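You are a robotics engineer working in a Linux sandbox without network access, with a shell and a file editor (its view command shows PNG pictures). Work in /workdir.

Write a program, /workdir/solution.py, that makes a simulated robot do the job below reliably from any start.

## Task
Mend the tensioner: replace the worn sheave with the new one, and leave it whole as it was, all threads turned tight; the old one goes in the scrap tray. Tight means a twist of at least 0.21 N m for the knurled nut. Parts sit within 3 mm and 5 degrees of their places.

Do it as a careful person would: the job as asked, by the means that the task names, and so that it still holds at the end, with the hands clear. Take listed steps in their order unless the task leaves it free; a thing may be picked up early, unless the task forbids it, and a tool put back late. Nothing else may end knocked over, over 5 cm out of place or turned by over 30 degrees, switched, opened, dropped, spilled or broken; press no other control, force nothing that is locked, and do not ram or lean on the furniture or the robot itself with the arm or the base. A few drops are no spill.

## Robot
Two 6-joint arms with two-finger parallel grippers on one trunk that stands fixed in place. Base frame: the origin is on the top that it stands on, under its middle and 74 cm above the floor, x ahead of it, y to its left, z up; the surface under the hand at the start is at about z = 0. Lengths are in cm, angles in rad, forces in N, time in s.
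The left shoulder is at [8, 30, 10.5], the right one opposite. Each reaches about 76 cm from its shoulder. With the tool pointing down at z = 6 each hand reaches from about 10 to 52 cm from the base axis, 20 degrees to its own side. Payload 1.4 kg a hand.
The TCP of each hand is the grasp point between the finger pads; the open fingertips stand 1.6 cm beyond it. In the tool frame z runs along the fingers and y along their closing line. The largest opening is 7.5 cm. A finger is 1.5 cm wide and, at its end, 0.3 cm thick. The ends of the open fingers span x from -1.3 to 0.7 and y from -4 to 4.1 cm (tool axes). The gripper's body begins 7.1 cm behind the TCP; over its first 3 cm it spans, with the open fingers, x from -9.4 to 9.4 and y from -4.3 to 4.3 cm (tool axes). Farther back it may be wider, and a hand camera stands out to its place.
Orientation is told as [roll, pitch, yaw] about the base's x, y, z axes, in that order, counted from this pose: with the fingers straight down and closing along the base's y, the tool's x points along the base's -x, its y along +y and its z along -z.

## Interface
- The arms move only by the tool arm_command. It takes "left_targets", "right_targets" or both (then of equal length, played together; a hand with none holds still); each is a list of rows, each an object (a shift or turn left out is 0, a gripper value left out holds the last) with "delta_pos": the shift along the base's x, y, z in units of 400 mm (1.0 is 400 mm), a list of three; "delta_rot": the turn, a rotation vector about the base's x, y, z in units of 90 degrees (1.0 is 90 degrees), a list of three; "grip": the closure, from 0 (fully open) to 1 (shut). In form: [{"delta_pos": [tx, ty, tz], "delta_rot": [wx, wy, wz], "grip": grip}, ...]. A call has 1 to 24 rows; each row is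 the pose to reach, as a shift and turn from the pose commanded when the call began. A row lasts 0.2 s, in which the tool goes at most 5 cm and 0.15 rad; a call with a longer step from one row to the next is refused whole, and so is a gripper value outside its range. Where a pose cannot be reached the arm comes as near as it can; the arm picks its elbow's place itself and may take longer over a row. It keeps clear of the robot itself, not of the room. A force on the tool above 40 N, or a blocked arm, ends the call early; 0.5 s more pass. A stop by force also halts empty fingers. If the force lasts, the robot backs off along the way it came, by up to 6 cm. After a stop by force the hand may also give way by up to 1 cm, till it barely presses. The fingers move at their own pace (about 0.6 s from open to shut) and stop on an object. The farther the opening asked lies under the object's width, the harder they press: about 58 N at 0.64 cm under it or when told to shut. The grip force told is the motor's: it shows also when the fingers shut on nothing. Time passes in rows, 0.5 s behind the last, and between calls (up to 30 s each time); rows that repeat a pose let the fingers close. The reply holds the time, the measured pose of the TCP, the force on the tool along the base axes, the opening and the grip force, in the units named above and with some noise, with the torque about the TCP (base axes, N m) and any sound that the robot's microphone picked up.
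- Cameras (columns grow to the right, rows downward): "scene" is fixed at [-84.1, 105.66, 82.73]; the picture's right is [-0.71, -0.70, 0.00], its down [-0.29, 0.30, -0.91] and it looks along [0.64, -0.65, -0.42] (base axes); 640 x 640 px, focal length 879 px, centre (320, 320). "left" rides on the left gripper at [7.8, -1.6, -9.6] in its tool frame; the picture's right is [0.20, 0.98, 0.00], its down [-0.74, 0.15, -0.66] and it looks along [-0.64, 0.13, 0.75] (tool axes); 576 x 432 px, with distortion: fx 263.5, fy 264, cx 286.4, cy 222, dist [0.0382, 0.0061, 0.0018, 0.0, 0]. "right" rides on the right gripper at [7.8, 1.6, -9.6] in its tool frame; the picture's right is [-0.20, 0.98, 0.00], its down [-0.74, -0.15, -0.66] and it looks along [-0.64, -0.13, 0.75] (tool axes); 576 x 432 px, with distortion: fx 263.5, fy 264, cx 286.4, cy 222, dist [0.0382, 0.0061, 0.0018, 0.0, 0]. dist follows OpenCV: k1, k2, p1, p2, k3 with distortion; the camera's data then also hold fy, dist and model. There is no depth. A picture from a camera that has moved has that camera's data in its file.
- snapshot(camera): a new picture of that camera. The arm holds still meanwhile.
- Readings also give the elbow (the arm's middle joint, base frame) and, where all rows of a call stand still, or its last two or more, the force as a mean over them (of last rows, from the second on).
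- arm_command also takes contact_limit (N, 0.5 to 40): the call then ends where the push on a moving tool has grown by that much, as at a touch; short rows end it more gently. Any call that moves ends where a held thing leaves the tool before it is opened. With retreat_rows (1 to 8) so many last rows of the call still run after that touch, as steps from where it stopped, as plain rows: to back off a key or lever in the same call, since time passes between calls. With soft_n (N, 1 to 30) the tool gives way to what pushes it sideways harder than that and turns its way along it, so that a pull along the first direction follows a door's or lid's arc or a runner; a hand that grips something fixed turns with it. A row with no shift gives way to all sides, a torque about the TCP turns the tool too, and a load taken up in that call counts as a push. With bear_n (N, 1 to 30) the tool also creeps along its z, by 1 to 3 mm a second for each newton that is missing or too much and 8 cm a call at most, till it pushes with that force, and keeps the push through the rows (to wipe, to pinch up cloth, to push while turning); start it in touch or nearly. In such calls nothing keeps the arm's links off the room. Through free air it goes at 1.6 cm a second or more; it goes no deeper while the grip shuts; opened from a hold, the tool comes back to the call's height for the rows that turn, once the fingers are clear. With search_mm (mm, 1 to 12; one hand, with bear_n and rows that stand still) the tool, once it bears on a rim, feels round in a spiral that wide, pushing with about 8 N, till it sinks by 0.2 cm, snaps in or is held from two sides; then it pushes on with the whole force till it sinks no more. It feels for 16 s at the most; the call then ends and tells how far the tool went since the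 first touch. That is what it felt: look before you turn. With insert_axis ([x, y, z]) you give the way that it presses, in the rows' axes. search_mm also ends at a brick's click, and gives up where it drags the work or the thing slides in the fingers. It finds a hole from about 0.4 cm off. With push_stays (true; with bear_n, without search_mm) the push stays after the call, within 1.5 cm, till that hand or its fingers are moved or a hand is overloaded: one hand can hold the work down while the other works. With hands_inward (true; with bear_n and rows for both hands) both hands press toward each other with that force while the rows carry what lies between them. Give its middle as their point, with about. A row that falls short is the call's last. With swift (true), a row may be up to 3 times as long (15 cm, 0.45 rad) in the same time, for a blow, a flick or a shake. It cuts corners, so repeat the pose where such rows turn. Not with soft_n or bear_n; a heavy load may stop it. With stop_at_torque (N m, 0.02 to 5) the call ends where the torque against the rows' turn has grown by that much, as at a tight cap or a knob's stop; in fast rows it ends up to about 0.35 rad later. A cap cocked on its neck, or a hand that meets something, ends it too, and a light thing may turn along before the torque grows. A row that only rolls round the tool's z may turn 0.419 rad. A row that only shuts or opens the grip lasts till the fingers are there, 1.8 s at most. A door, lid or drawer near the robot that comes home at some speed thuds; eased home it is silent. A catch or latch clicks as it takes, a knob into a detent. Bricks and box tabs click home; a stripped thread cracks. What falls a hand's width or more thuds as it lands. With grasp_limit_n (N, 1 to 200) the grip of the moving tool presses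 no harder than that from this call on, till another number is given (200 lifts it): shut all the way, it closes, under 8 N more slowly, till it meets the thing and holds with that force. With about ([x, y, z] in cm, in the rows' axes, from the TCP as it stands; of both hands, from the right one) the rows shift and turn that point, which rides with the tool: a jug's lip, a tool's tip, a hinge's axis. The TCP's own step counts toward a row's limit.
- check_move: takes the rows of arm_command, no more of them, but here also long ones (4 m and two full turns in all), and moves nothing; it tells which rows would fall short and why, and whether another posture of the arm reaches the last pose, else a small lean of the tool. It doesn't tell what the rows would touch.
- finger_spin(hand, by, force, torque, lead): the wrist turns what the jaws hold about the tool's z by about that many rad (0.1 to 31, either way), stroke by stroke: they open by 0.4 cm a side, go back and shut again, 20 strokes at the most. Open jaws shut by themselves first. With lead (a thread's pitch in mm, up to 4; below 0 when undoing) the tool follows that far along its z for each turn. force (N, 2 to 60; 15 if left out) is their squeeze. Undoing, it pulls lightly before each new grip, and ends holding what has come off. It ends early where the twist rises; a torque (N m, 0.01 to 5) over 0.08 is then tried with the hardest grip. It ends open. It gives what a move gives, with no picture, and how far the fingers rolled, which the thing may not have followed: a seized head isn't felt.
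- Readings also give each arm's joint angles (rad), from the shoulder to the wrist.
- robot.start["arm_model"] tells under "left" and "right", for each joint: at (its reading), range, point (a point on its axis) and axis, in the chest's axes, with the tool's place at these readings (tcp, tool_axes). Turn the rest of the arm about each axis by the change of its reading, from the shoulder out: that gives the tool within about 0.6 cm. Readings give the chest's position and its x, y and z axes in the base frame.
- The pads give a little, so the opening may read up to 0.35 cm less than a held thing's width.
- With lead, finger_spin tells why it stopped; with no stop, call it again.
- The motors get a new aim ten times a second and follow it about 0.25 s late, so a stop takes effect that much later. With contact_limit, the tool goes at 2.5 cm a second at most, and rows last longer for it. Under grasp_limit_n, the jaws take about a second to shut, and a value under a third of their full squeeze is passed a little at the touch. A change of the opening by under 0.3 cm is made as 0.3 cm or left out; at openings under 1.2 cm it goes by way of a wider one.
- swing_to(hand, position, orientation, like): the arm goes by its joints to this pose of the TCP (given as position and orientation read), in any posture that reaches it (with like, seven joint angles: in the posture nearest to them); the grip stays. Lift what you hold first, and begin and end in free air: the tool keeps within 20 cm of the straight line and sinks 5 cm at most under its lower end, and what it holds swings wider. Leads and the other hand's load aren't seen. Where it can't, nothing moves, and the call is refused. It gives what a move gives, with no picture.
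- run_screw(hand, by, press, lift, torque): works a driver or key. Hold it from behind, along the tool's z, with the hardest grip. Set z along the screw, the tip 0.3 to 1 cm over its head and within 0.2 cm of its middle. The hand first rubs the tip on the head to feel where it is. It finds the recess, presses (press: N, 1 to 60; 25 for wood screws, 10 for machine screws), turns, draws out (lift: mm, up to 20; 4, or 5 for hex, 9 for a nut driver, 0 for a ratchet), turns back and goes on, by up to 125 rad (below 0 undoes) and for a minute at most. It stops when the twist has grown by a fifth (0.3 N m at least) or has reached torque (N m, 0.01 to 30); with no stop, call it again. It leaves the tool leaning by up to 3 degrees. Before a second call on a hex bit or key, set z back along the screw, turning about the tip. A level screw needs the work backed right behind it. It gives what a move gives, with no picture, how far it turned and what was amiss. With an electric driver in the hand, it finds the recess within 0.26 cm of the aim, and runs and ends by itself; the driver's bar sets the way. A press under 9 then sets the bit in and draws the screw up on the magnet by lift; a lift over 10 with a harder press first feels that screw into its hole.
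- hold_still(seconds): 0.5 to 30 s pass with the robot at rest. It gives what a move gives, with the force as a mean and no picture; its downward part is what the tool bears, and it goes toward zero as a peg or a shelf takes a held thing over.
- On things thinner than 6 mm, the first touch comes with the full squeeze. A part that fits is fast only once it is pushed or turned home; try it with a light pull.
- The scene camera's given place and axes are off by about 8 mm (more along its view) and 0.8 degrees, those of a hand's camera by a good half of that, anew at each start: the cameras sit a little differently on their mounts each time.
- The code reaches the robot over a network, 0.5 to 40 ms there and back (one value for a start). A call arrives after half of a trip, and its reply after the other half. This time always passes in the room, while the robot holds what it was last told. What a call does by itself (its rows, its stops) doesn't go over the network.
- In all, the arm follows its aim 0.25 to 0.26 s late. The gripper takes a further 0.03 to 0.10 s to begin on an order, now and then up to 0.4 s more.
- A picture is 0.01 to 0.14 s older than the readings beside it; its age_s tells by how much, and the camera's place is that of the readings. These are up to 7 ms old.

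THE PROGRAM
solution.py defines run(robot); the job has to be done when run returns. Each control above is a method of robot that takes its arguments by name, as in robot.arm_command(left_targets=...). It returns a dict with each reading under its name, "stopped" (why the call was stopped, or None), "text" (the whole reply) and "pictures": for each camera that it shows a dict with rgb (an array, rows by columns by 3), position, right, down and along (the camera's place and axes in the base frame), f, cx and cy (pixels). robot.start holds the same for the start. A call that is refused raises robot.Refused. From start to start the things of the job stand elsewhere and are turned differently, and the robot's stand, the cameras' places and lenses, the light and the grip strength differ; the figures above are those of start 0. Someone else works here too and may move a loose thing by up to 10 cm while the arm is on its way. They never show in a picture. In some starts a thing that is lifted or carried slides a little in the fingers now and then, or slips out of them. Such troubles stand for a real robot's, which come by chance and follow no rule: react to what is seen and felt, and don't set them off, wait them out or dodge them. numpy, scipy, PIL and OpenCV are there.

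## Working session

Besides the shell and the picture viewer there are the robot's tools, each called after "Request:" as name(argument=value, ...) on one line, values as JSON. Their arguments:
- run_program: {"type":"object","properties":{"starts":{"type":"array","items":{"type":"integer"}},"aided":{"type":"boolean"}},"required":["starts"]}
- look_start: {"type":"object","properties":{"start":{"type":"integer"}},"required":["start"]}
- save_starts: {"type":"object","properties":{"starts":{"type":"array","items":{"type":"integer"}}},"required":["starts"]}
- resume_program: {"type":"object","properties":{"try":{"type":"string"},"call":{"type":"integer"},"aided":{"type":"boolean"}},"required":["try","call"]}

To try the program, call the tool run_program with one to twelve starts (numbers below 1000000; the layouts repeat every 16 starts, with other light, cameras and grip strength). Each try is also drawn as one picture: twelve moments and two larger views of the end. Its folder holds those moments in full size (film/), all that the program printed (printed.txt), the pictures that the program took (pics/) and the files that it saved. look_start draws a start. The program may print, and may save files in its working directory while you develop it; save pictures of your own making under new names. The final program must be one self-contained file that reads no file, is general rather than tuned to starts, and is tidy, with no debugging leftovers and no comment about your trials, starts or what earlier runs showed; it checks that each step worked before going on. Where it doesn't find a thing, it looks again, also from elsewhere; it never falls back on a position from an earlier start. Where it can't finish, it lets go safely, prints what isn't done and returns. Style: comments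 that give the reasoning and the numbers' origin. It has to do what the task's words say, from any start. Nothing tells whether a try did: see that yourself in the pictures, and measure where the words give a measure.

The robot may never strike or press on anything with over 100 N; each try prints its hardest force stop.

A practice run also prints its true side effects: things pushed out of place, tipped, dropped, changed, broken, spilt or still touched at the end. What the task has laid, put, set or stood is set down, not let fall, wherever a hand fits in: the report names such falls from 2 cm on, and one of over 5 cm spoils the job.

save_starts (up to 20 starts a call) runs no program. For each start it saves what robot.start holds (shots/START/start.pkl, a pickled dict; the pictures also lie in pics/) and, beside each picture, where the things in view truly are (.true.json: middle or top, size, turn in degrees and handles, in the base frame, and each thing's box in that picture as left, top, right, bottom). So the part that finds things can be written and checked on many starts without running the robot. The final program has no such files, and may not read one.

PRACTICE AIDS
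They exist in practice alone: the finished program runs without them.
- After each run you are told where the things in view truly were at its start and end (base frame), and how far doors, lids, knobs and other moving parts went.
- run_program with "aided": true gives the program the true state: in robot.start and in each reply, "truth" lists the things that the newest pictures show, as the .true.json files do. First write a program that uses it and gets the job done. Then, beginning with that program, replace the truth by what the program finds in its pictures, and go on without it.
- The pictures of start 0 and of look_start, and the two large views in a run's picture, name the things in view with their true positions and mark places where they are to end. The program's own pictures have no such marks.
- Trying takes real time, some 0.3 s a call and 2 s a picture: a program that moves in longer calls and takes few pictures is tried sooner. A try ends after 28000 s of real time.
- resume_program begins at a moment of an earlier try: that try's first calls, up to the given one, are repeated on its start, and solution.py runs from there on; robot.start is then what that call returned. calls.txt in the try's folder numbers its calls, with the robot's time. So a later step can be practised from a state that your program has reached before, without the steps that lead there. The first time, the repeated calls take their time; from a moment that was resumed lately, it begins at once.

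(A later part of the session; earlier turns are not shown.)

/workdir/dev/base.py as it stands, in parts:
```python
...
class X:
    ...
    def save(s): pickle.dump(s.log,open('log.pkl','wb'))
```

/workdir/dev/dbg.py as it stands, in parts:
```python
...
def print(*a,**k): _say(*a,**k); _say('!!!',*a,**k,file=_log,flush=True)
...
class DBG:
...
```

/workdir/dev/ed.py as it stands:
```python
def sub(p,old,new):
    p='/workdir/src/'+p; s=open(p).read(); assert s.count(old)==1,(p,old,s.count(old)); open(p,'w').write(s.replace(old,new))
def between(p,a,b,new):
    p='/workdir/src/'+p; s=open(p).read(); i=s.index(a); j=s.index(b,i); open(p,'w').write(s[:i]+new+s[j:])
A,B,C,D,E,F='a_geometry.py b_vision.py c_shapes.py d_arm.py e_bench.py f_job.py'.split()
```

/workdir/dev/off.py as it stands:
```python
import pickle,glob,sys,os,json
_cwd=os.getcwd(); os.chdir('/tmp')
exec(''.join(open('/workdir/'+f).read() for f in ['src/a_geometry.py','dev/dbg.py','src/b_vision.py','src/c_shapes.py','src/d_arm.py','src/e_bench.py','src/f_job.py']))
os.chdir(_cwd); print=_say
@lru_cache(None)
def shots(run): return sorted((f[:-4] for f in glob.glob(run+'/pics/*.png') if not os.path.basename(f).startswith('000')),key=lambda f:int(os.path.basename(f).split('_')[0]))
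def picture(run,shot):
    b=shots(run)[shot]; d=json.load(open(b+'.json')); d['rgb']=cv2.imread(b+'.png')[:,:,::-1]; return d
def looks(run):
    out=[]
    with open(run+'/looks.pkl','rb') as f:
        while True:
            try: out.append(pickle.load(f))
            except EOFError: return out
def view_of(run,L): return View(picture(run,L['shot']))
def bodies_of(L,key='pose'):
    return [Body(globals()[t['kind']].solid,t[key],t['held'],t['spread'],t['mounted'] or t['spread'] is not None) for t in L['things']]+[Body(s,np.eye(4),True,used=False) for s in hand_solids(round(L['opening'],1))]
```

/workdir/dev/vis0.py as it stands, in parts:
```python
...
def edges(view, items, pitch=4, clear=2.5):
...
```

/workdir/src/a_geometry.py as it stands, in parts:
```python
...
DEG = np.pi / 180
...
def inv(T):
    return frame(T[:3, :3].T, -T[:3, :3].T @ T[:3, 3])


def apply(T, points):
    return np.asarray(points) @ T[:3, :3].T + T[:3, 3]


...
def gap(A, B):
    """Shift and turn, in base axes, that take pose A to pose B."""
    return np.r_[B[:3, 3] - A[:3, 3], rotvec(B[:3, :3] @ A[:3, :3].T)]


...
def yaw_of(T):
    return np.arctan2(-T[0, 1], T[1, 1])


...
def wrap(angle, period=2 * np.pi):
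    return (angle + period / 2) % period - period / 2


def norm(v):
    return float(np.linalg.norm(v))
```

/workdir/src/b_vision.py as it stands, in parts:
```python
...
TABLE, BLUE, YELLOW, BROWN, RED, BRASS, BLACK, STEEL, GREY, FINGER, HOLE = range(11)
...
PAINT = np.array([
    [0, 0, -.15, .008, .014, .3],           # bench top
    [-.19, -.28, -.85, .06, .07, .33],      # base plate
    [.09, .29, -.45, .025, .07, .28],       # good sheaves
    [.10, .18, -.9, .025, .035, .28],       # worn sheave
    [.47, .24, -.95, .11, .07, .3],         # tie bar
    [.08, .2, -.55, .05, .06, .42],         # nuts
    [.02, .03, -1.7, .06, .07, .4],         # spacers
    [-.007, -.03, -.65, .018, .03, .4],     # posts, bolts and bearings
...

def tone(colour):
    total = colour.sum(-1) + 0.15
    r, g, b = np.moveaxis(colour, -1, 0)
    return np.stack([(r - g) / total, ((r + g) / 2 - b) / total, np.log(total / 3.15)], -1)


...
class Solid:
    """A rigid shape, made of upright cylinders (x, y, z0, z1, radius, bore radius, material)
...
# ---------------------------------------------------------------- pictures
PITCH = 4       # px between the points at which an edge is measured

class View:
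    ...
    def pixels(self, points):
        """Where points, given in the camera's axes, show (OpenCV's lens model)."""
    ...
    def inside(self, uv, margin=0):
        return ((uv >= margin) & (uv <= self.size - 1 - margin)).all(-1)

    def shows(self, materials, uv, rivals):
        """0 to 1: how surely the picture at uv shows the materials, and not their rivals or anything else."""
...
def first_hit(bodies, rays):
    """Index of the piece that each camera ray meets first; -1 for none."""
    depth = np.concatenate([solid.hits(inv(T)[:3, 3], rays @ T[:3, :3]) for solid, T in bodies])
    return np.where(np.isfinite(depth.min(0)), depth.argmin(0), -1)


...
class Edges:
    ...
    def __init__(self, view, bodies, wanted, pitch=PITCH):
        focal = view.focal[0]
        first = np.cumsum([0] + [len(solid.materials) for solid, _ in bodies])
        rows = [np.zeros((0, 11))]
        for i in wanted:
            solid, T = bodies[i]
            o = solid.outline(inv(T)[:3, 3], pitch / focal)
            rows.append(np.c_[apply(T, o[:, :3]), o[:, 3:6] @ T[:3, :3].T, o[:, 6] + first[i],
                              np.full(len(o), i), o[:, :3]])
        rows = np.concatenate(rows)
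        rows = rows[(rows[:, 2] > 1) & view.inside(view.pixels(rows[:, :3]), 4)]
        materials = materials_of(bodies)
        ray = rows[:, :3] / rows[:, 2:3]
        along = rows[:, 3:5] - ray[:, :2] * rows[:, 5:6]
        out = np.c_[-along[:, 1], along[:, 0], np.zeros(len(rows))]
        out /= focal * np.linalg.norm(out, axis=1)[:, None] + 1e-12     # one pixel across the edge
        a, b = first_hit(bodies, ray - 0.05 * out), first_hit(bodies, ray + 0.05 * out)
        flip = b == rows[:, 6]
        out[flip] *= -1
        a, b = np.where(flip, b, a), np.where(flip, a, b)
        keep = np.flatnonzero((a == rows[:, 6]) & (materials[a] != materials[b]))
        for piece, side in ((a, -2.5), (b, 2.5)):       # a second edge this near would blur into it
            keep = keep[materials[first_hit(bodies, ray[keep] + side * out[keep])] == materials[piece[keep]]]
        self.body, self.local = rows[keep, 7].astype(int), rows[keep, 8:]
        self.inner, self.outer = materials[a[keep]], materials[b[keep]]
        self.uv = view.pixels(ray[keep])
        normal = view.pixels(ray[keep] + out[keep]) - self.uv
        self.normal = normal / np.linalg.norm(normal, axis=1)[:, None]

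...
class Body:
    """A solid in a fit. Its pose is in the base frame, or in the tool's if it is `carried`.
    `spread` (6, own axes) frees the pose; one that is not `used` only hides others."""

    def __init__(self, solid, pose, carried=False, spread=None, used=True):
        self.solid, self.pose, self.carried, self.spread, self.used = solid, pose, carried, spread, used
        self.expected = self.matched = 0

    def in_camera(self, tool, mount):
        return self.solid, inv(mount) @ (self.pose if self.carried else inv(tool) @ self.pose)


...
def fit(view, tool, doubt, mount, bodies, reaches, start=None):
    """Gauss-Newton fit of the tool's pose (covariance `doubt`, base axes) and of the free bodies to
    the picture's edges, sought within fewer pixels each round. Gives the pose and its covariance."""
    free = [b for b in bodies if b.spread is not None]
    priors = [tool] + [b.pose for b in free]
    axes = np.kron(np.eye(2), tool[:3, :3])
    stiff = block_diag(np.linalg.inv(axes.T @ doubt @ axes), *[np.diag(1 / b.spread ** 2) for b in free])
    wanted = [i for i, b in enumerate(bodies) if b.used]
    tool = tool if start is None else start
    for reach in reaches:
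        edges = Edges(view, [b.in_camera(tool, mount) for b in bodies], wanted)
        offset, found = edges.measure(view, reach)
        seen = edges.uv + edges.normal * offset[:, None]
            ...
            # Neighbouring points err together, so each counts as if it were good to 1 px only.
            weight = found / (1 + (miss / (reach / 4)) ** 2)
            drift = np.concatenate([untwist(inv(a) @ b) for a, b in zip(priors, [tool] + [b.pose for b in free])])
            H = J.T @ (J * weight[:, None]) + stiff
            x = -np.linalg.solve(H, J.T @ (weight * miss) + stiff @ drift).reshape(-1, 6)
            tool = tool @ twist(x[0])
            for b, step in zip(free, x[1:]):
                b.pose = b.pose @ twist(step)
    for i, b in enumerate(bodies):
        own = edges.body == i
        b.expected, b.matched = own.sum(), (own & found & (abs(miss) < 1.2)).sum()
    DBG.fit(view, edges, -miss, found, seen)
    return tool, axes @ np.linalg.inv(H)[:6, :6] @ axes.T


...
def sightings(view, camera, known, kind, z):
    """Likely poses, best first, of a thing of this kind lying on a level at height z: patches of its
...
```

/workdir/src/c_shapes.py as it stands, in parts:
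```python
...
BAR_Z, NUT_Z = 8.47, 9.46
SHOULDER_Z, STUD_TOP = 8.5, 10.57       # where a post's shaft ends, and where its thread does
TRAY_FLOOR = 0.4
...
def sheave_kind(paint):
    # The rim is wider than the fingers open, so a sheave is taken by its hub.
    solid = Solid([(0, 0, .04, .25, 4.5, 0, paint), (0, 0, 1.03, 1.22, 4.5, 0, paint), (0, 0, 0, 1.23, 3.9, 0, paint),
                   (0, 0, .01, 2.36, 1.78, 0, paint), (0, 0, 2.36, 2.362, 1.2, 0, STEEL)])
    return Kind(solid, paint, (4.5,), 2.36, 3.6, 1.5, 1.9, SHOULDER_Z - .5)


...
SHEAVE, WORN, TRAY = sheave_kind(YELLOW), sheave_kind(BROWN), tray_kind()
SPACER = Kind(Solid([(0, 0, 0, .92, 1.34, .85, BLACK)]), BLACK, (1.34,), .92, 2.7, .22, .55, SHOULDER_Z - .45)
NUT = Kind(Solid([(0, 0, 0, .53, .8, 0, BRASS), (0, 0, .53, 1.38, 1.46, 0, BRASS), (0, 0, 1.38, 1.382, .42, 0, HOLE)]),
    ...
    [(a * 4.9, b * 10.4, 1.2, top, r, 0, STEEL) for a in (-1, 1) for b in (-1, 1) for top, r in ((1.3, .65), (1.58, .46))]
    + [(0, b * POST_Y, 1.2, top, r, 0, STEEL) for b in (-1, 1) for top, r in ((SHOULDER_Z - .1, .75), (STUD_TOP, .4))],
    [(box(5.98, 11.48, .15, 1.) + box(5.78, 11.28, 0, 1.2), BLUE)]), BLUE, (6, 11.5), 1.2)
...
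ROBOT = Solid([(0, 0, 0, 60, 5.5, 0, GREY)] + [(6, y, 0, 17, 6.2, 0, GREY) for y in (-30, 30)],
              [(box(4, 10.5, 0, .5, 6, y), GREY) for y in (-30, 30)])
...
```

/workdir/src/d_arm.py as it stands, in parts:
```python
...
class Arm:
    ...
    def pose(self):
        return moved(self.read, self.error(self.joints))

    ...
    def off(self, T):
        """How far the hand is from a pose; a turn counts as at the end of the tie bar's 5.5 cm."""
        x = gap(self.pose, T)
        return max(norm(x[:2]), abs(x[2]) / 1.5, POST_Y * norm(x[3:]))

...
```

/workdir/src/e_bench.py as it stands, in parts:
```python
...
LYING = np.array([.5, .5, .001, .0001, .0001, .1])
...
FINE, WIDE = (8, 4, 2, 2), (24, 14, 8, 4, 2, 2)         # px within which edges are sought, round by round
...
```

```bash
cd /workdir; grep -n 'spot.*tray' runs/030_start7/log.txt | head -40; ls runs/030_start7/fit | head -60 | tr '\n' ' '
```

```text
19:  spot 8 scrap tray [ 23. -12.   0.] -> [ 23.91 -12.6    0.  ] yaw 41 1/31
20:  spot 9 scrap tray [ 22.5 -12.5   0. ] -> [ 23.52 -11.84  -0.  ] yaw 121 2/36
23:  spot 11 scrap tray [ 26.  -13.5   0. ] -> [ 28.74 -11.97  -0.  ] yaw 84 22/48
24:  spot 12 scrap tray [ 26.  -14.5   0. ] -> [ 28.67 -12.82  -0.  ] yaw 168 21/50
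25:  spot 13 scrap tray [22.5 -6.   0. ] -> [22.5  -6.05  0.  ] yaw 90 1/65
26:  spot 14 scrap tray [22.5 -7.   0. ] -> [22.5 -7.   0. ] yaw 174 0/51
29:  spot 16 scrap tray [28.5 -7.5  0. ] -> [ 29.78 -10.15   0.  ] yaw 97 8/32
30:  spot 17 scrap tray [28.5 -8.   0. ] -> [30.54 -9.78  0.  ] yaw 7 8/27
31:  spot 18 scrap tray [ 21. -11.   0.] -> [ 21.4  -11.88   0.  ] yaw 102 3/47
32:  spot 19 scrap tray [ 21.  -11.5   0. ] -> [ 21.49 -12.05   0.  ] yaw 22 4/43
35:  spot 21 scrap tray [27.5 -9.   0. ] -> [ 28.55 -12.07   0.  ] yaw 83 17/29
36:  spot 22 scrap tray [ 27. -10.   0.] -> [ 27.98 -11.36   0.  ] yaw 154 9/27
37:  spot 23 scrap tray [26.5 -8.5  0. ] -> [26.96 -9.43  0.  ] yaw 41 2/23
38:  spot 24 scrap tray [ 28.5 -17.5   0. ] -> [ 29.09 -17.48   0.  ] yaw 81 5/21
44:  spot 27 scrap tray [ 29.  -10.5   0. ] -> [ 28.41 -10.93  -0.  ] yaw 159 12/94
45:  spot 28 scrap tray [ 29.  -10.5   0. ] -> [ 28.1  -11.46  -0.  ] yaw 77 24/93
46:  spot 29 scrap tray [ 36. -15.   0.] -> [ 35.78 -15.29  -0.  ] yaw 139 2/74
47:  spot 30 scrap tray [29.5 -2.   0. ] -> [29.66 -0.73 -0.  ] yaw 86 10/109
50:  spot 32 scrap tray [29. -9.  0.] -> [ 28.34 -10.11  -0.  ] yaw 154 10/83
51:  spot 33 scrap tray [29.5 -9.   0. ] -> [ 28.37 -10.24  -0.  ] yaw 76 21/83
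52:  spot 34 scrap tray [ 37.  -11.5   0. ] -> [ 37.02 -12.96  -0.  ] yaw -11 6/72
55:  spot 36 scrap tray [ 28.5 -13.    0. ] -> [ 28.81 -12.59  -0.  ] yaw 170 31/99
56:  spot 37 scrap tray [ 28.5 -12.    0. ] -> [ 28.23 -11.75  -0.  ] yaw 79 40/100
57:  spot 38 scrap tray [ 36.  -15.5   0. ] -> [ 36.33 -15.42   0.  ] yaw 110 2/62
58:  spot 39 scrap tray [ 37. -14.   0.] -> [ 36.99 -13.46   0.  ] yaw 1 6/72
61:  spot 41 scrap tray [ 28.5 -12.    0. ] -> [ 28.07 -11.97  -0.  ] yaw 80 42/111
62:  spot 42 scrap tray [ 28.5 -13.    0. ] -> [ 28.78 -12.61   0.  ] yaw 170 29/109
63:  spot 43 scrap tray [ 26. -20.   0.] -> [ 26.79 -19.36  -0.  ] yaw 83 15/133
64:  spot 44 scrap tray [ 37. -12.   0.] -> [ 37.08 -11.88  -0.  ] yaw 18 9/92
67:  spot 46 scrap tray [ 29.5 -19.    0. ] -> [ 29.5 -19.    0. ] yaw -0 0/68
68:  spot 47 scrap tray [ 29.  -19.5   0. ] -> [ 26.3  -18.92  -0.  ] yaw 80 14/66
72:  spot 49 scrap tray [ 28.  -13.5   0. ] -> [ 28.86 -12.57  -0.  ] yaw 170 25/97
73:  spot 50 scrap tray [ 29. -12.   0.] -> [ 28.07 -11.86  -0.  ] yaw 78 34/98
74:  spot 51 scrap tray [ 36. -16.   0.] -> [ 36.05 -16.75  -0.  ] yaw 0 1/91
75:  spot 52 scrap tray [ 26.5 -20.    0. ] -> [ 26.9  -19.71  -0.  ] yaw 83 13/110
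78:  spot 54 scrap tray [ 28.5 -12.    0. ] -> [ 28.1  -11.91  -0.  ] yaw 80 41/109
79:  spot 55 scrap tray [ 28.5 -13.    0. ] -> [ 28.73 -12.49   0.  ] yaw 171 23/109
80:  spot 56 scrap tray [ 26. -20.   0.] -> [ 26.8  -19.58  -0.  ] yaw 83 13/130
81:  spot 57 scrap tray [ 37.  -12.5   0. ] -> [ 37.16 -12.59   0.  ] yaw 37 1/99
84:  spot 59 scrap tray [ 29.5 -18.5   0. ] -> [ 29.5 -18.5   0. ] yaw -0 0/69
000_r6.jpg 001_r6.jpg 002_r8.jpg 003_l11.jpg 004_l13.jpg 005_spot.jpg 006_spot.jpg 007_spot.jpg 008_spot.jpg 009_spot.jpg 010_l15.jpg 011_spot.jpg 012_spot.jpg 013_spot.jpg 014_spot.jpg 015_l17.jpg 016_spot.jpg 017_spot.jpg 018_spot.jpg 019_spot.jpg 020_l19.jpg 021_spot.jpg 022_spot.jpg 023_spot.jpg 024_spot.jpg 025_l21.jpg 026_r24.jpg 027_spot.jpg 028_spot.jpg 029_spot.jpg 030_spot.jpg 031_r26.jpg 032_spot.jpg 033_spot.jpg 034_spot.jpg 035_r28.jpg 036_spot.jpg 037_spot.jpg 038_spot.jpg 039_spot.jpg 040_r30.jpg 041_spot.jpg 042_spot.jpg 043_spot.jpg 044_spot.jpg 045_r32.jpg 046_spot.jpg 047_spot.jpg 048_r34.jpg 049_spot.jpg 050_spot.jpg 051_spot.jpg 052_spot.jpg 053_r36.jpg 054_spot.jpg 055_spot.jpg 056_spot.jpg 057_spot.jpg 058_r38.jpg 059_spot.jpg 
```

View /workdir/runs/030_start7/fit/041_spot.jpg

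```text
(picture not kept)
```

```bash
cd /workdir; cp -r src dev/src_v2; cat > /tmp/e1.py <<'EOF'
exec(open('/workdir/dev/ed.py').read())
sub(B,"""    [.02, .03, -1.7, .06, .07, .4],         # spacers""","""    [.01, 0, -1.55, .05, .08, .4],          # spacers""")
sub(B,"""def tone(colour):""","""# Between two greys, shade makes stronger edges than the outline does; so it does between steel and the bench.
TELLING = np.ones((len(PAINT), len(PAINT)), bool)      # by the material inside and outside of an outline
TELLING[BLACK:, BLACK:] = TELLING[:, FINGER] = TELLING[STEEL, TABLE] = False
np.fill_diagonal(TELLING, False)


def tone(colour):""")
sub(B,"(materials[a] != materials[b]))","TELLING[materials[a], materials[b]])")
sub(B,"""        b.expected, b.matched = own.sum(), (own & found & (abs(miss) < 1.2)).sum()""",
"""        b.expected, b.matched = own.sum(), (own & near).sum()""")
sub(B,"""    for i, b in enumerate(bodies):
        own =""","""    near = found & (abs(miss) < np.where(edges.inner == GREY, TRAYTOL, 1.2))        # the tray blurs into its shade
    for i, b in enumerate(bodies):
        own =""")
sub(B,"PITCH = 4 ","TRAYTOL = 2.5\nPITCH = 4 ")
sub(B,"""    `spread` (6, own axes) frees the pose; one that is not `used` only hides others.\"\"\"

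    def __init__(self, solid, pose, carried=False, spread=None, used=True):
        self.solid, self.pose, self.carried, self.spread, self.used = solid, pose, carried, spread, used
""","""    `spread` (6, own axes) frees it to lie that far off `prior`; one that is not `used` only hides others.\"\"\"

    def __init__(self, solid, pose, carried=False, spread=None, used=True):
        self.solid, self.pose, self.carried, self.spread, self.used = solid, pose, carried, spread, used
        self.prior = pose
""")
sub(B,"priors = [tool] + [b.pose for b in free]","priors = [tool] + [b.prior for b in free]")
sub(C,"(0, 0, 2.36, 2.362, 1.2, 0, STEEL)","(0, 0, 2.36, 2.362, 1.38, 0, STEEL)")
sub(C,"Solid([(0, 0, 0, .92, 1.34, .85, BLACK)]), BLACK, (1.34,), .92,","Solid([(0, 0, .01, .9, 1.315, .86, BLACK)]), BLACK, (1.33,), .92,")
sub(C,"SHOULDER_Z, STUD_TOP = 8.5, 10.57 ","SHOULDER_Z, STUD_TOP = 8.5, 10.52 ")
sub(C,"((SHOULDER_Z - .1, .75), (STUD_TOP, .4))]","((SHOULDER_Z - .1, .75), (STUD_TOP - .06, .4))]")
EOF
python /tmp/e1.py
cat > dev/ev2.py <<'EOF'
# tray acceptance statistics
exec(open('/workdir/dev/off.py').read())
R=[]
for run in sorted(glob.glob('/workdir/runs/024_*')+glob.glob('/workdir/runs/030_*')):
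    AL=looks(run); truth=None
    for L in AL:
        for t in L['truth'] or []:
            if t['name']=='scrap tray': truth=t
    seen=set()
    for L in AL:
        if not (L['doubt'][0,0]<3.9 and any(t['name']=='right nut' for t in L['things'])): continue
        if L['shot'] in seen or len(seen)>9: continue
        fx=[t for t in L['things'] if t['mounted']]; e=sum(t['expected'] for t in fx)
        if e>60 and sum(t['matched'] for t in fx)<.6*e: continue
        if np.abs(gap(L['prior'],L['pose'])[:3]).max()>1.5: continue
        seen.add(L['shot']); L['things']=fx
        v=view_of(run,L); bs=bodies_of(L); pose=L['pose']
        for b in bs: b.used=False
        known=[b.in_camera(pose,L['mount']) for b in bs+[Body(ROBOT,np.eye(4))]]
        for p in sightings(v,pose@L['mount'],known,TRAY,0):
            b=Body(TRAY.solid,p,spread=2*LYING); fit(v,pose,np.eye(6)*1e-8,L['mount'],[b]+bs,WIDE[1:])
            _,E,miss,found,_=DBG.last
            whole=TRAY.girth*v.focal[0]/(PITCH*norm(p[:3,3]-(pose@L['mount'])[:3,3]))
            d=norm(b.pose[:2,3]-truth['centre'][:2]); dy=abs(wrap(yaw_of(b.pose)-truth['yaw']*DEG,np.pi))/DEG
            # region check
            g=np.mgrid[-6.5:6.6:1,-6:6.1:1].reshape(2,-1).T; P=apply(inv(pose@L['mount'])@b.pose,np.c_[g,np.full(len(g),2.)]); uv=v.pixels(P)
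            vis=v.inside(uv)&(P[:,2]>1)&(first_hit(known,P)<0)
            reg=v.shows(GREY,uv[vis],TABLE).mean() if vis.sum() else 0
            R.append((int(run.split('/')[-1][:3]),int(run.split('start')[1]),L['shot'],d,dy,(found&(abs(miss)<1.2)).sum(),(found&(abs(miss)<2.5)).sum(),b.expected,whole,reg,vis.mean()))
R=np.array(R); np.save('/tmp/tray.npy',R)
EOF
time python dev/ev2.py; python - <<'EOF'
import numpy as np
np.set_printoptions(suppress=True, linewidth=200, precision=2)
R=np.load('/tmp/tray.npy'); good=(R[:,3]<1.3)&(R[:,4]<10); bad=R[:,3]>2.5; mid=~good&~bad
key=R[:,0]*100+R[:,1]
for name,s in (('1.2/whole',R[:,5]/R[:,8]),('2.5/whole',R[:,6]/R[:,8]),('2.5share',R[:,6]/(R[:,7]+5)),('reg',R[:,9]),('reg*',R[:,9]*R[:,6]/R[:,8])):
    print(name,'best good',np.array([s[good&(key==k)].max(initial=0) for k in np.unique(key)]),'\n    bad top',np.sort(s[bad])[::-1][:8],'mid top',np.sort(s[mid])[::-1][:8])
s=R[:,6]/R[:,8]; print(R[bad][np.argsort(-s[bad])[:8]])
print(R[mid][np.argsort(-s[mid])[:8]])
EOF
```

```text
1.2/whole best good [0.31 0.   0.   0.46 0.54 0.   0.4  0.3  0.57 0.46 0.47 0.   0.2  0.35 0.  ] 
    bad top [0.4  0.4  0.4  0.36 0.35 0.33 0.31 0.27] mid top [0.54 0.49 0.43 0.41 0.38 0.36 0.35 0.35]
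2.5/whole best good [0.38 0.   0.   0.65 0.59 0.   0.61 0.31 0.75 0.7  0.63 0.   0.2  0.62 0.  ] 
    bad top [0.44 0.43 0.43 0.41 0.4  0.36 0.34 0.34] mid top [0.77 0.64 0.5  0.47 0.46 0.45 0.45 0.44]
2.5share best good [0.77 0.   0.   0.72 0.73 0.   0.64 0.75 0.88 0.76 0.84 0.   0.52 0.68 0.  ] 
    bad top [0.83 0.74 0.71 0.59 0.56 0.49 0.47 0.41] mid top [0.83 0.83 0.82 0.8  0.79 0.78 0.78 0.75]
reg best good [0.99 0.   0.   0.98 0.98 0.   0.99 0.98 0.98 0.98 0.99 0.   0.98 0.99 0.  ] 
    bad top [0.98 0.98 0.97 0.97 0.96 0.96 0.96 0.96] mid top [0.99 0.99 0.99 0.99 0.99 0.99 0.99 0.99]
reg* best good [0.37 0.   0.   0.64 0.58 0.   0.61 0.31 0.74 0.68 0.62 0.   0.2  0.61 0.  ] 
    bad top [0.42 0.42 0.41 0.4  0.33 0.33 0.31 0.31] mid top [0.74 0.63 0.49 0.46 0.44 0.44 0.43 0.43]
[[ 24.     3.     7.     3.24  87.23  38.    42.    70.    95.1    0.96   0.9 ]
 [ 24.    12.    13.     3.25  87.53  42.    51.    81.   118.43   0.98   0.9 ]
 [ 24.     6.     7.     2.99  88.72  27.    29.    30.    68.15   0.97   0.2 ]
 [ 24.    12.    16.     3.17  87.64  47.    48.   125.   117.86   0.98   1.  ]
 [ 24.     3.     7.     4.94   2.83  26.    38.    93.    95.42   0.76   1.  ]
 [ 24.    12.    10.     2.51   1.86  20.    20.    22.    55.07   0.91   0.58]
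 [ 24.     5.    21.     2.52  89.1   42.    46.   141.   136.27   0.91   1.  ]
 [ 24.     3.     8.     3.22  87.62  33.    34.    64.   100.81   0.96   0.76]]
[[ 24.     3.    11.     2.18   2.46  56.    80.   101.   104.29   0.97   0.75]
 [ 24.    12.    16.     2.41   2.36  57.    74.   111.   115.17   0.97   1.  ]
 [ 24.     9.    14.     1.38  88.14  28.    37.    52.    73.62   0.98   0.71]
 [ 24.     9.    13.     1.37   0.39  29.    42.    54.    88.65   0.98   0.67]
 [ 24.    12.    13.     2.41   2.46  42.    53.    79.   116.13   0.97   0.83]
 [ 24.    10.    13.     1.15  89.54  58.    61.    85.   135.3    0.95   0.84]
 [ 24.     2.    16.     1.71   2.71  54.    58.   107.   130.16   0.99   0.96]
 [ 24.     5.    14.     1.5    0.57  25.    36.    39.    81.72   0.98   0.97]]
real	0m37.697s
user	0m48.573s
sys	0m0.424s
```

```bash
cd /workdir; python - <<'EOF'
import numpy as np
np.set_printoptions(suppress=True, linewidth=200, precision=2)
R=np.load('/tmp/tray.npy'); s=R[:,6]/R[:,8]
key=R[:,0]*100+R[:,1]
for k in np.unique(key):
    m=key==k; i=np.flatnonzero(m)[np.argsort(-s[m])[:2]]
    for j in i: print(R[j],'%.2f'%s[j])
far=R[:,3]>6; print('far'); 
for j in np.flatnonzero(far)[np.argsort(-s[far])[:6]]: print(R[j],'%.2f'%s[j])
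EOF
grep -m3 'scrap tray \[' runs/030_start8/log.txt | cut -c1-600; grep 'spot.*tray' runs/030_start8/log.txt | head
```

```text
[24.    1.    6.    0.17  6.89 16.   24.   29.   63.45  0.98  0.65] 0.38
[ 24.     1.    18.     0.45   1.82  35.    53.    85.   140.63   0.99   0.8 ] 0.38
[ 24.     2.    16.     1.71   2.71  54.    58.   107.   130.16   0.99   0.96] 0.45
[24.    2.    9.    1.93  1.62 16.   22.   36.   76.75  0.98  0.4 ] 0.29
[ 24.     3.    11.     2.18   2.46  56.    80.   101.   104.29   0.97   0.75] 0.77
[24.    3.    7.    3.24 87.23 38.   42.   70.   95.1   0.96  0.9 ] 0.44
[ 24.     4.    10.     0.86   2.27  48.    85.   138.   130.19   0.98   1.  ] 0.65
[ 24.     4.    11.     0.7    2.62  62.    78.   125.   135.29   0.97   0.99] 0.58
[ 24.     5.    21.     1.14   1.09  74.    81.   149.   136.27   0.98   1.  ] 0.59
[ 24.     5.    22.     1.12   0.35  70.    74.    97.   138.03   0.97   0.84] 0.54
[24.    6.    7.    2.99 88.72 27.   29.   30.   68.15  0.97  0.2 ] 0.43
[24.    6.    7.    4.37 22.31  4.    6.   23.   67.07  0.83  0.39] 0.09
[ 24.     7.    16.     0.55   3.49  46.    74.   110.   120.34   0.99   0.85] 0.61
[ 24.     7.    15.     0.55   0.98  37.    56.   101.   114.01   0.98   0.8 ] 0.49
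[ 24.     8.    16.     0.39   2.06  38.    40.    70.   128.3    0.98   0.79] 0.31
[24.    8.    7.    1.76 89.21 17.   19.   19.   71.13  0.98  0.19] 0.27
[24.    9.   15.    0.73  1.85 52.   69.   73.   91.55  0.98  0.99] 0.75
[24.    9.   14.    0.7   1.8  29.   40.   53.   75.15  0.98  0.77] 0.53
[ 24.    10.    16.     0.7    0.56  56.    92.   136.   131.87   0.98   0.97] 0.70
[ 24.    10.    13.     0.97   0.48  61.    63.    78.   133.96   0.97   0.87] 0.47
[24.   11.    9.    0.57  1.99 40.   54.   59.   85.14  0.98  0.86] 0.63
[24.   11.   10.    0.51  1.01 26.   28.   31.   64.55  0.99  0.76] 0.43
[ 24.    12.    16.     2.41   2.36  57.    74.   111.   115.17   0.97   1.  ] 0.64
[ 24.    12.    13.     2.41   2.46  42.    53.    79.   116.13   0.97   0.83] 0.46
[30.    2.    7.    1.24  4.48 16.   16.   26.   78.95  0.98  0.54] 0.20
[30.    2.    7.    1.14 70.34  7.   11.   24.   78.21  0.93  0.58] 0.14
[ 30.     7.    10.     0.63   0.97  40.    71.   100.   115.14   0.98   0.79] 0.62
[30.    7.    4.    1.18  6.31 22.   32.   48.   88.41  0.99  0.54] 0.36
[ 30.     8.     8.     3.2    2.08  22.    24.    66.   129.07   0.77   0.68] 0.19
[ 30.     8.     8.     2.45  69.33   8.    11.    61.   127.71   0.85   0.69] 0.09
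far
[ 24.     7.    15.     7.14   6.99  14.    23.   112.   126.42   0.54   0.99] 0.18
[ 24.     4.    10.     8.16   1.8    7.    20.   125.   128.43   0.66   0.81] 0.16
[24.    3.    3.    6.53 68.91  9.   10.   28.   65.17  0.93  0.44] 0.15
[ 24.     4.     7.     8.73   3.    10.    18.   120.   123.32   0.62   0.73] 0.15
[ 24.     4.     9.     6.11   0.63  12.    17.    77.   120.77   0.66   0.88] 0.14
[ 24.     7.     6.     7.61   4.73   9.    18.   118.   130.99   0.86   0.66] 0.14
      truth: sheave [30.5, -4.5, 3.0] y-90.0 t0; sheave [30.5, -15.5, 3.0] y-90.0 t0; sheave [30.5, -4.5, 6.3] y-90.0 t0; sheave [13.3, 10.5, 1.2] y-22.0 t0; shaft spacer [30.5, -15.5, 8.0] y-90.0 t0; tie bar [30.5, -10.0, 9.0] y-90.0 t0; knurled nut [30.5, -4.5, 10.2] y-90.0 t0; knurled nut [30.5, -15.5, 10.2] y-90.0 t0; worn sheave [30.5, -15.5, 6.3] y-90.0 t0; scrap tray [22.8, -36.3, 1.6] y-81.0 t0; sheave grease tin [68.0, 35.0, 3.8] y-131.0 t0
  spot 8 scrap tray [ 19. -35.   0.] -> [ 19.63 -37.37   0.  ] yaw 127 3/40
  spot 9 scrap tray [ 19.  -35.5   0. ] -> [ 18.7  -37.62   0.  ] yaw 44 4/38
  spot 8 scrap tray [ 19. -35.   0.] -> [ 19.63 -37.37   0.  ] yaw 127 3/40
  spot 9 scrap tray [ 19.  -35.5   0. ] -> [ 18.7  -37.62   0.  ] yaw 44 4/38
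  spot 15 scrap tray [ 25.  -33.5   0. ] -> [ 23.71 -34.02  -0.  ] yaw -12 8/61
  spot 16 scrap tray [ 25.  -32.5   0. ] -> [ 22.66 -33.1   -0.  ] yaw 101 22/66
  spot 20 scrap tray [ 24.5 -36.    0. ] -> [ 23.25 -36.36  -0.  ] yaw 101 39/71
  spot 21 scrap tray [ 24.5 -35.5   0. ] -> [ 22.39 -35.79  -0.  ] yaw -169 29/73
  spot 22 scrap tray [ 24.  -27.5   0. ] -> [ 21.84 -28.34  -0.  ] yaw 99 13/97
  spot 24 scrap tray [ 24.  -36.5   0. ] -> [ 23.49 -36.18  -0.  ] yaw 100 53/134
  spot 25 scrap tray [ 24. -37.   0.] -> [ 24.39 -36.75  -0.  ] yaw 10 50/138
  spot 26 scrap tray [ 24.5 -45.    0. ] -> [ 25.13 -44.65  -0.  ] yaw 101 10/115
```

```bash
cd /workdir; for r in 030_start2 030_start8 025_start0; do awk '/^STEP worn sheave in/{p=1} /^STEP new sheave on/{p=0} p' runs/$r/log.txt | grep -E 'look|truth' | sed -E 's/surprise.*sd [0-9.]+//; s/\| (tie bar|right nut|left nut|right upper spacer|new sheave)[^|]*//g' | cut -c1-210; echo; done
```

```text
  look 97 [281] r pos [ 30.78 -10.92  14.43]  336/387 | scrap tray 0/0 [ 23.56 -34.06  -0.  ] yaw 73.3 | worn sheave 89/112 [ 30.95 -10.64   5.17] 
  look 98 [283] r pos [ 30.84 -10.86  10.35]  331/433 | scrap tray 0/0 [ 23.56 -34.06  -0.  ] yaw 73.3 | worn sheave 98/124 [ 30.95 -10.64   5.15] 
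  look 99 [285] r pos [ 30.77 -10.76   8.35]  331/445 | scrap tray 0/0 [ 23.56 -34.06  -0.  ] yaw 73.3 | worn sheave 102/133 [ 30.95 -10.64   5.15] 
      truth: shaft spacer [30.5, -10.5, 4.7] y-90.0 t0; worn sheave [30.4, -10.6, 13.3] y-90.0 t1
  look 100 [289] r pos [ 30.72 -10.82  15.29]  238/264 | scrap tray 0/0 [ 23.56 -34.06  -0.  ] yaw 73.3 | worn sheave 117/157 [ 30.87 -10.69  12.14] ax [0.4 0.4] in [0.2  0.01 3.16] 
      truth: worn sheave [22.4, -33.8, 7.5] y-111.0 t1
  look 101 [292] r pos [ 23.1  -34.18   9.66]  108/130 | scrap tray 63/114 [ 23.73 -34.08  -0.  ] yaw 74.3 | worn sheave 116/158 [ 23.3  -34.13   6.5 ] ax [0.3 0.2] in [0.2  0.   3.16] 
      truth: worn sheave [22.9, -33.8, 5.4] y-111.0 t0
  look 102 [294] r pos [ 23.57 -34.18   7.61]  100/110 | scrap tray 95/145 [ 23.77 -34.09  -0.  ] yaw 74.2 | worn sheave 112/157 [ 23.78 -34.13   4.49] ax [-0.   0.1] in [0.21 0.   3.13] 
      truth: worn sheave [22.8, -33.7, 2.3] y-111.0 t0
  look 103 [296] r pos [ 23.53 -34.16   4.46]  71/77 | scrap tray 120/185 [ 23.88 -34.09  -0.  ] yaw 74.2 | worn sheave 118/161 [ 23.76 -34.1    1.34] ax [-0.1  0.1] in [0.19 0.   3.13] 
      truth: worn sheave [22.9, -33.7, 1.6] y-111.0 t0
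  look 104 [298] r pos [ 23.56 -34.13   3.73]  56/57 | scrap tray 123/193 [ 23.91 -34.11  -0.  ] yaw 74.2 | worn sheave 119/159 [ 23.81 -34.08   0.62] ax [0.1 0.3] in [ 0.18 -0.    3.12] 
      truth: worn sheave [22.8, -33.7, 1.6] y-111.0 t0
  look 105 [302] r pos [ 23.53 -34.09   8.07]  100/113 | scrap tray 110/149 [ 23.46 -33.98  -0.  ] yaw 74.2 | worn sheave 105/136 [ 23.87 -34.05   0.4 ] 

  look 102 [275] r pos [ 30.48 -15.45  14.4 ]  344/403 | scrap tray 0/0 [ 23.44 -36.76  -0.  ] yaw 100.4 | worn sheave 93/115 [ 30.67 -15.38   5.18] 
  look 103 [277] r pos [ 30.36 -15.63  10.41]  312/440 | scrap tray 4/5 [ 23.59 -36.44  -0.  ] yaw 102.1 | worn sheave 93/125 [ 30.67 -15.37   5.16] 
  look 104 [280] r pos [ 30.47 -15.56   8.26]  328/467 | scrap tray 2/5 [ 23.53 -36.69  -0.  ] yaw 99.6 | worn sheave 100/133 [ 30.67 -15.37   5.15] 
      truth: worn sheave [30.4, -15.6, 13.2] y-90.0 t1
  look 105 [284] r pos [ 30.38 -15.66  15.18]  221/248 | scrap tray 0/0 [ 23.44 -36.76  -0.  ] yaw 100.4 | worn sheave 113/155 [ 30.61 -15.51  12.09] ax [0.5 0.3] in [0.11 0.   3.1 ] 
      truth: shaft spacer [30.5, -15.5, 4.7] y-90.0 t0; worn sheave [22.6, -36.7, 7.6] y-105.0 t1
  look 106 [287] r pos [ 22.97 -36.87   9.63]  105/114 | scrap tray 75/108 [ 23.38 -36.48  -0.  ] yaw 100.7 | worn sheave 106/150 [ 23.24 -36.84   6.56] ax [0.8 0.3] in [ 0.13 -0.01  3.08] 
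      truth: worn sheave [22.6, -36.5, 5.4] y-105.0 t0
  look 107 [289] r pos [ 22.94 -36.68   7.44]  102/106 | scrap tray 96/138 [ 23.4  -36.46  -0.  ] yaw 100.9 | worn sheave 121/158 [ 23.23 -36.65   4.39] ax [0.  0.4] in [ 0.14 -0.01  3.06] 
      truth: worn sheave [22.9, -36.3, 2.4] y-105.0 t1
  look 108 [291] r pos [ 23.2  -36.56   4.46]  80/85 | scrap tray 125/175 [ 23.4  -36.49  -0.  ] yaw 100.7 | worn sheave 120/160 [ 23.54 -36.5    1.41] ax [-0.6 -0.1] in [ 0.12 -0.01  3.06] 
      truth: worn sheave [22.9, -36.3, 1.6] y-105.0 t1
  look 109 [293] r pos [ 23.22 -36.51   3.68]  71/78 | scrap tray 126/183 [ 23.41 -36.49  -0.  ] yaw 100.6 | worn sheave 123/161 [ 23.57 -36.45   0.63] ax [-0.1 -0.1] in [ 0.1  -0.01  3.07] 
      truth: worn sheave [22.9, -36.3, 1.6] y-105.0 t0
  look 110 [297] r pos [ 23.22 -36.41   8.06]  104/111 | scrap tray 120/147 [ 23.39 -36.45  -0.  ] yaw 100.8 | worn sheave 103/137 [ 23.62 -36.43   0.4 ] 

  look 97 [301] r pos [25.62 -0.67 14.33]  329/367 | worn sheave 95/117 [25.88 -0.57  5.15]
  look 98 [303] r pos [25.8  -0.76 10.31]  359/403 | worn sheave 102/128 [25.87 -0.57  5.17]
  look 99 [306] r pos [25.73 -0.82  8.18]  382/436 | worn sheave 103/139 [25.88 -0.57  5.18]
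      truth: worn sheave [25.4, -0.6, 13.1] y-90.0 t1
  look 100 [310] r pos [25.64 -0.86 14.99]  221/239 | worn sheave 114/158 [25.79 -0.64 11.97] ax [ 0.2 -0. ] in [ 0.14 -0.01  3.03]
      truth: worn sheave [21.1, -21.9, 7.6] y-119.0 t1
  look 101 [313] r pos [ 21.29 -22.04   9.56]  146/167 | scrap tray 104/112 [ 21.56 -21.93  -0.  ] yaw 107.2 | worn sheave 121/161 [ 21.51 -21.96   6.56] ax [0.3 0.6] in [ 0.15 -0.02  3.01]
      truth: worn sheave [21.2, -21.8, 5.3] y-118.0 t0
  look 102 [315] r pos [ 21.3  -22.06   7.28]  138/155 | scrap tray 125/184 [ 21.56 -21.95  -0.  ] yaw 107.3 | worn sheave 124/161 [ 21.54 -21.95   4.27] ax [ 0.  -0.1] in [ 0.15 -0.02  3.01]
      truth: worn sheave [21.2, -21.9, 2.5] y-118.0 t0
  look 103 [317] r pos [ 21.28 -22.12   4.45]  97/103 | worn sheave 116/161 [ 21.54 -22.     1.45] ax [-0.2 -0.2] in [ 0.14 -0.02  3.01]
      truth: worn sheave [21.4, -21.8, 1.6] y-119.0 t0
  look 104 [319] r pos [ 21.57 -21.95   3.56]  85/90 | worn sheave 114/163 [ 21.85 -21.82   0.55] ax [-0.1 -0.3] in [ 0.14 -0.02  3.02]
  look 105 [323] r pos [ 21.55 -21.91   7.82]  131/149 | worn sheave 103/139 [ 21.92 -21.83   0.4 ]
```

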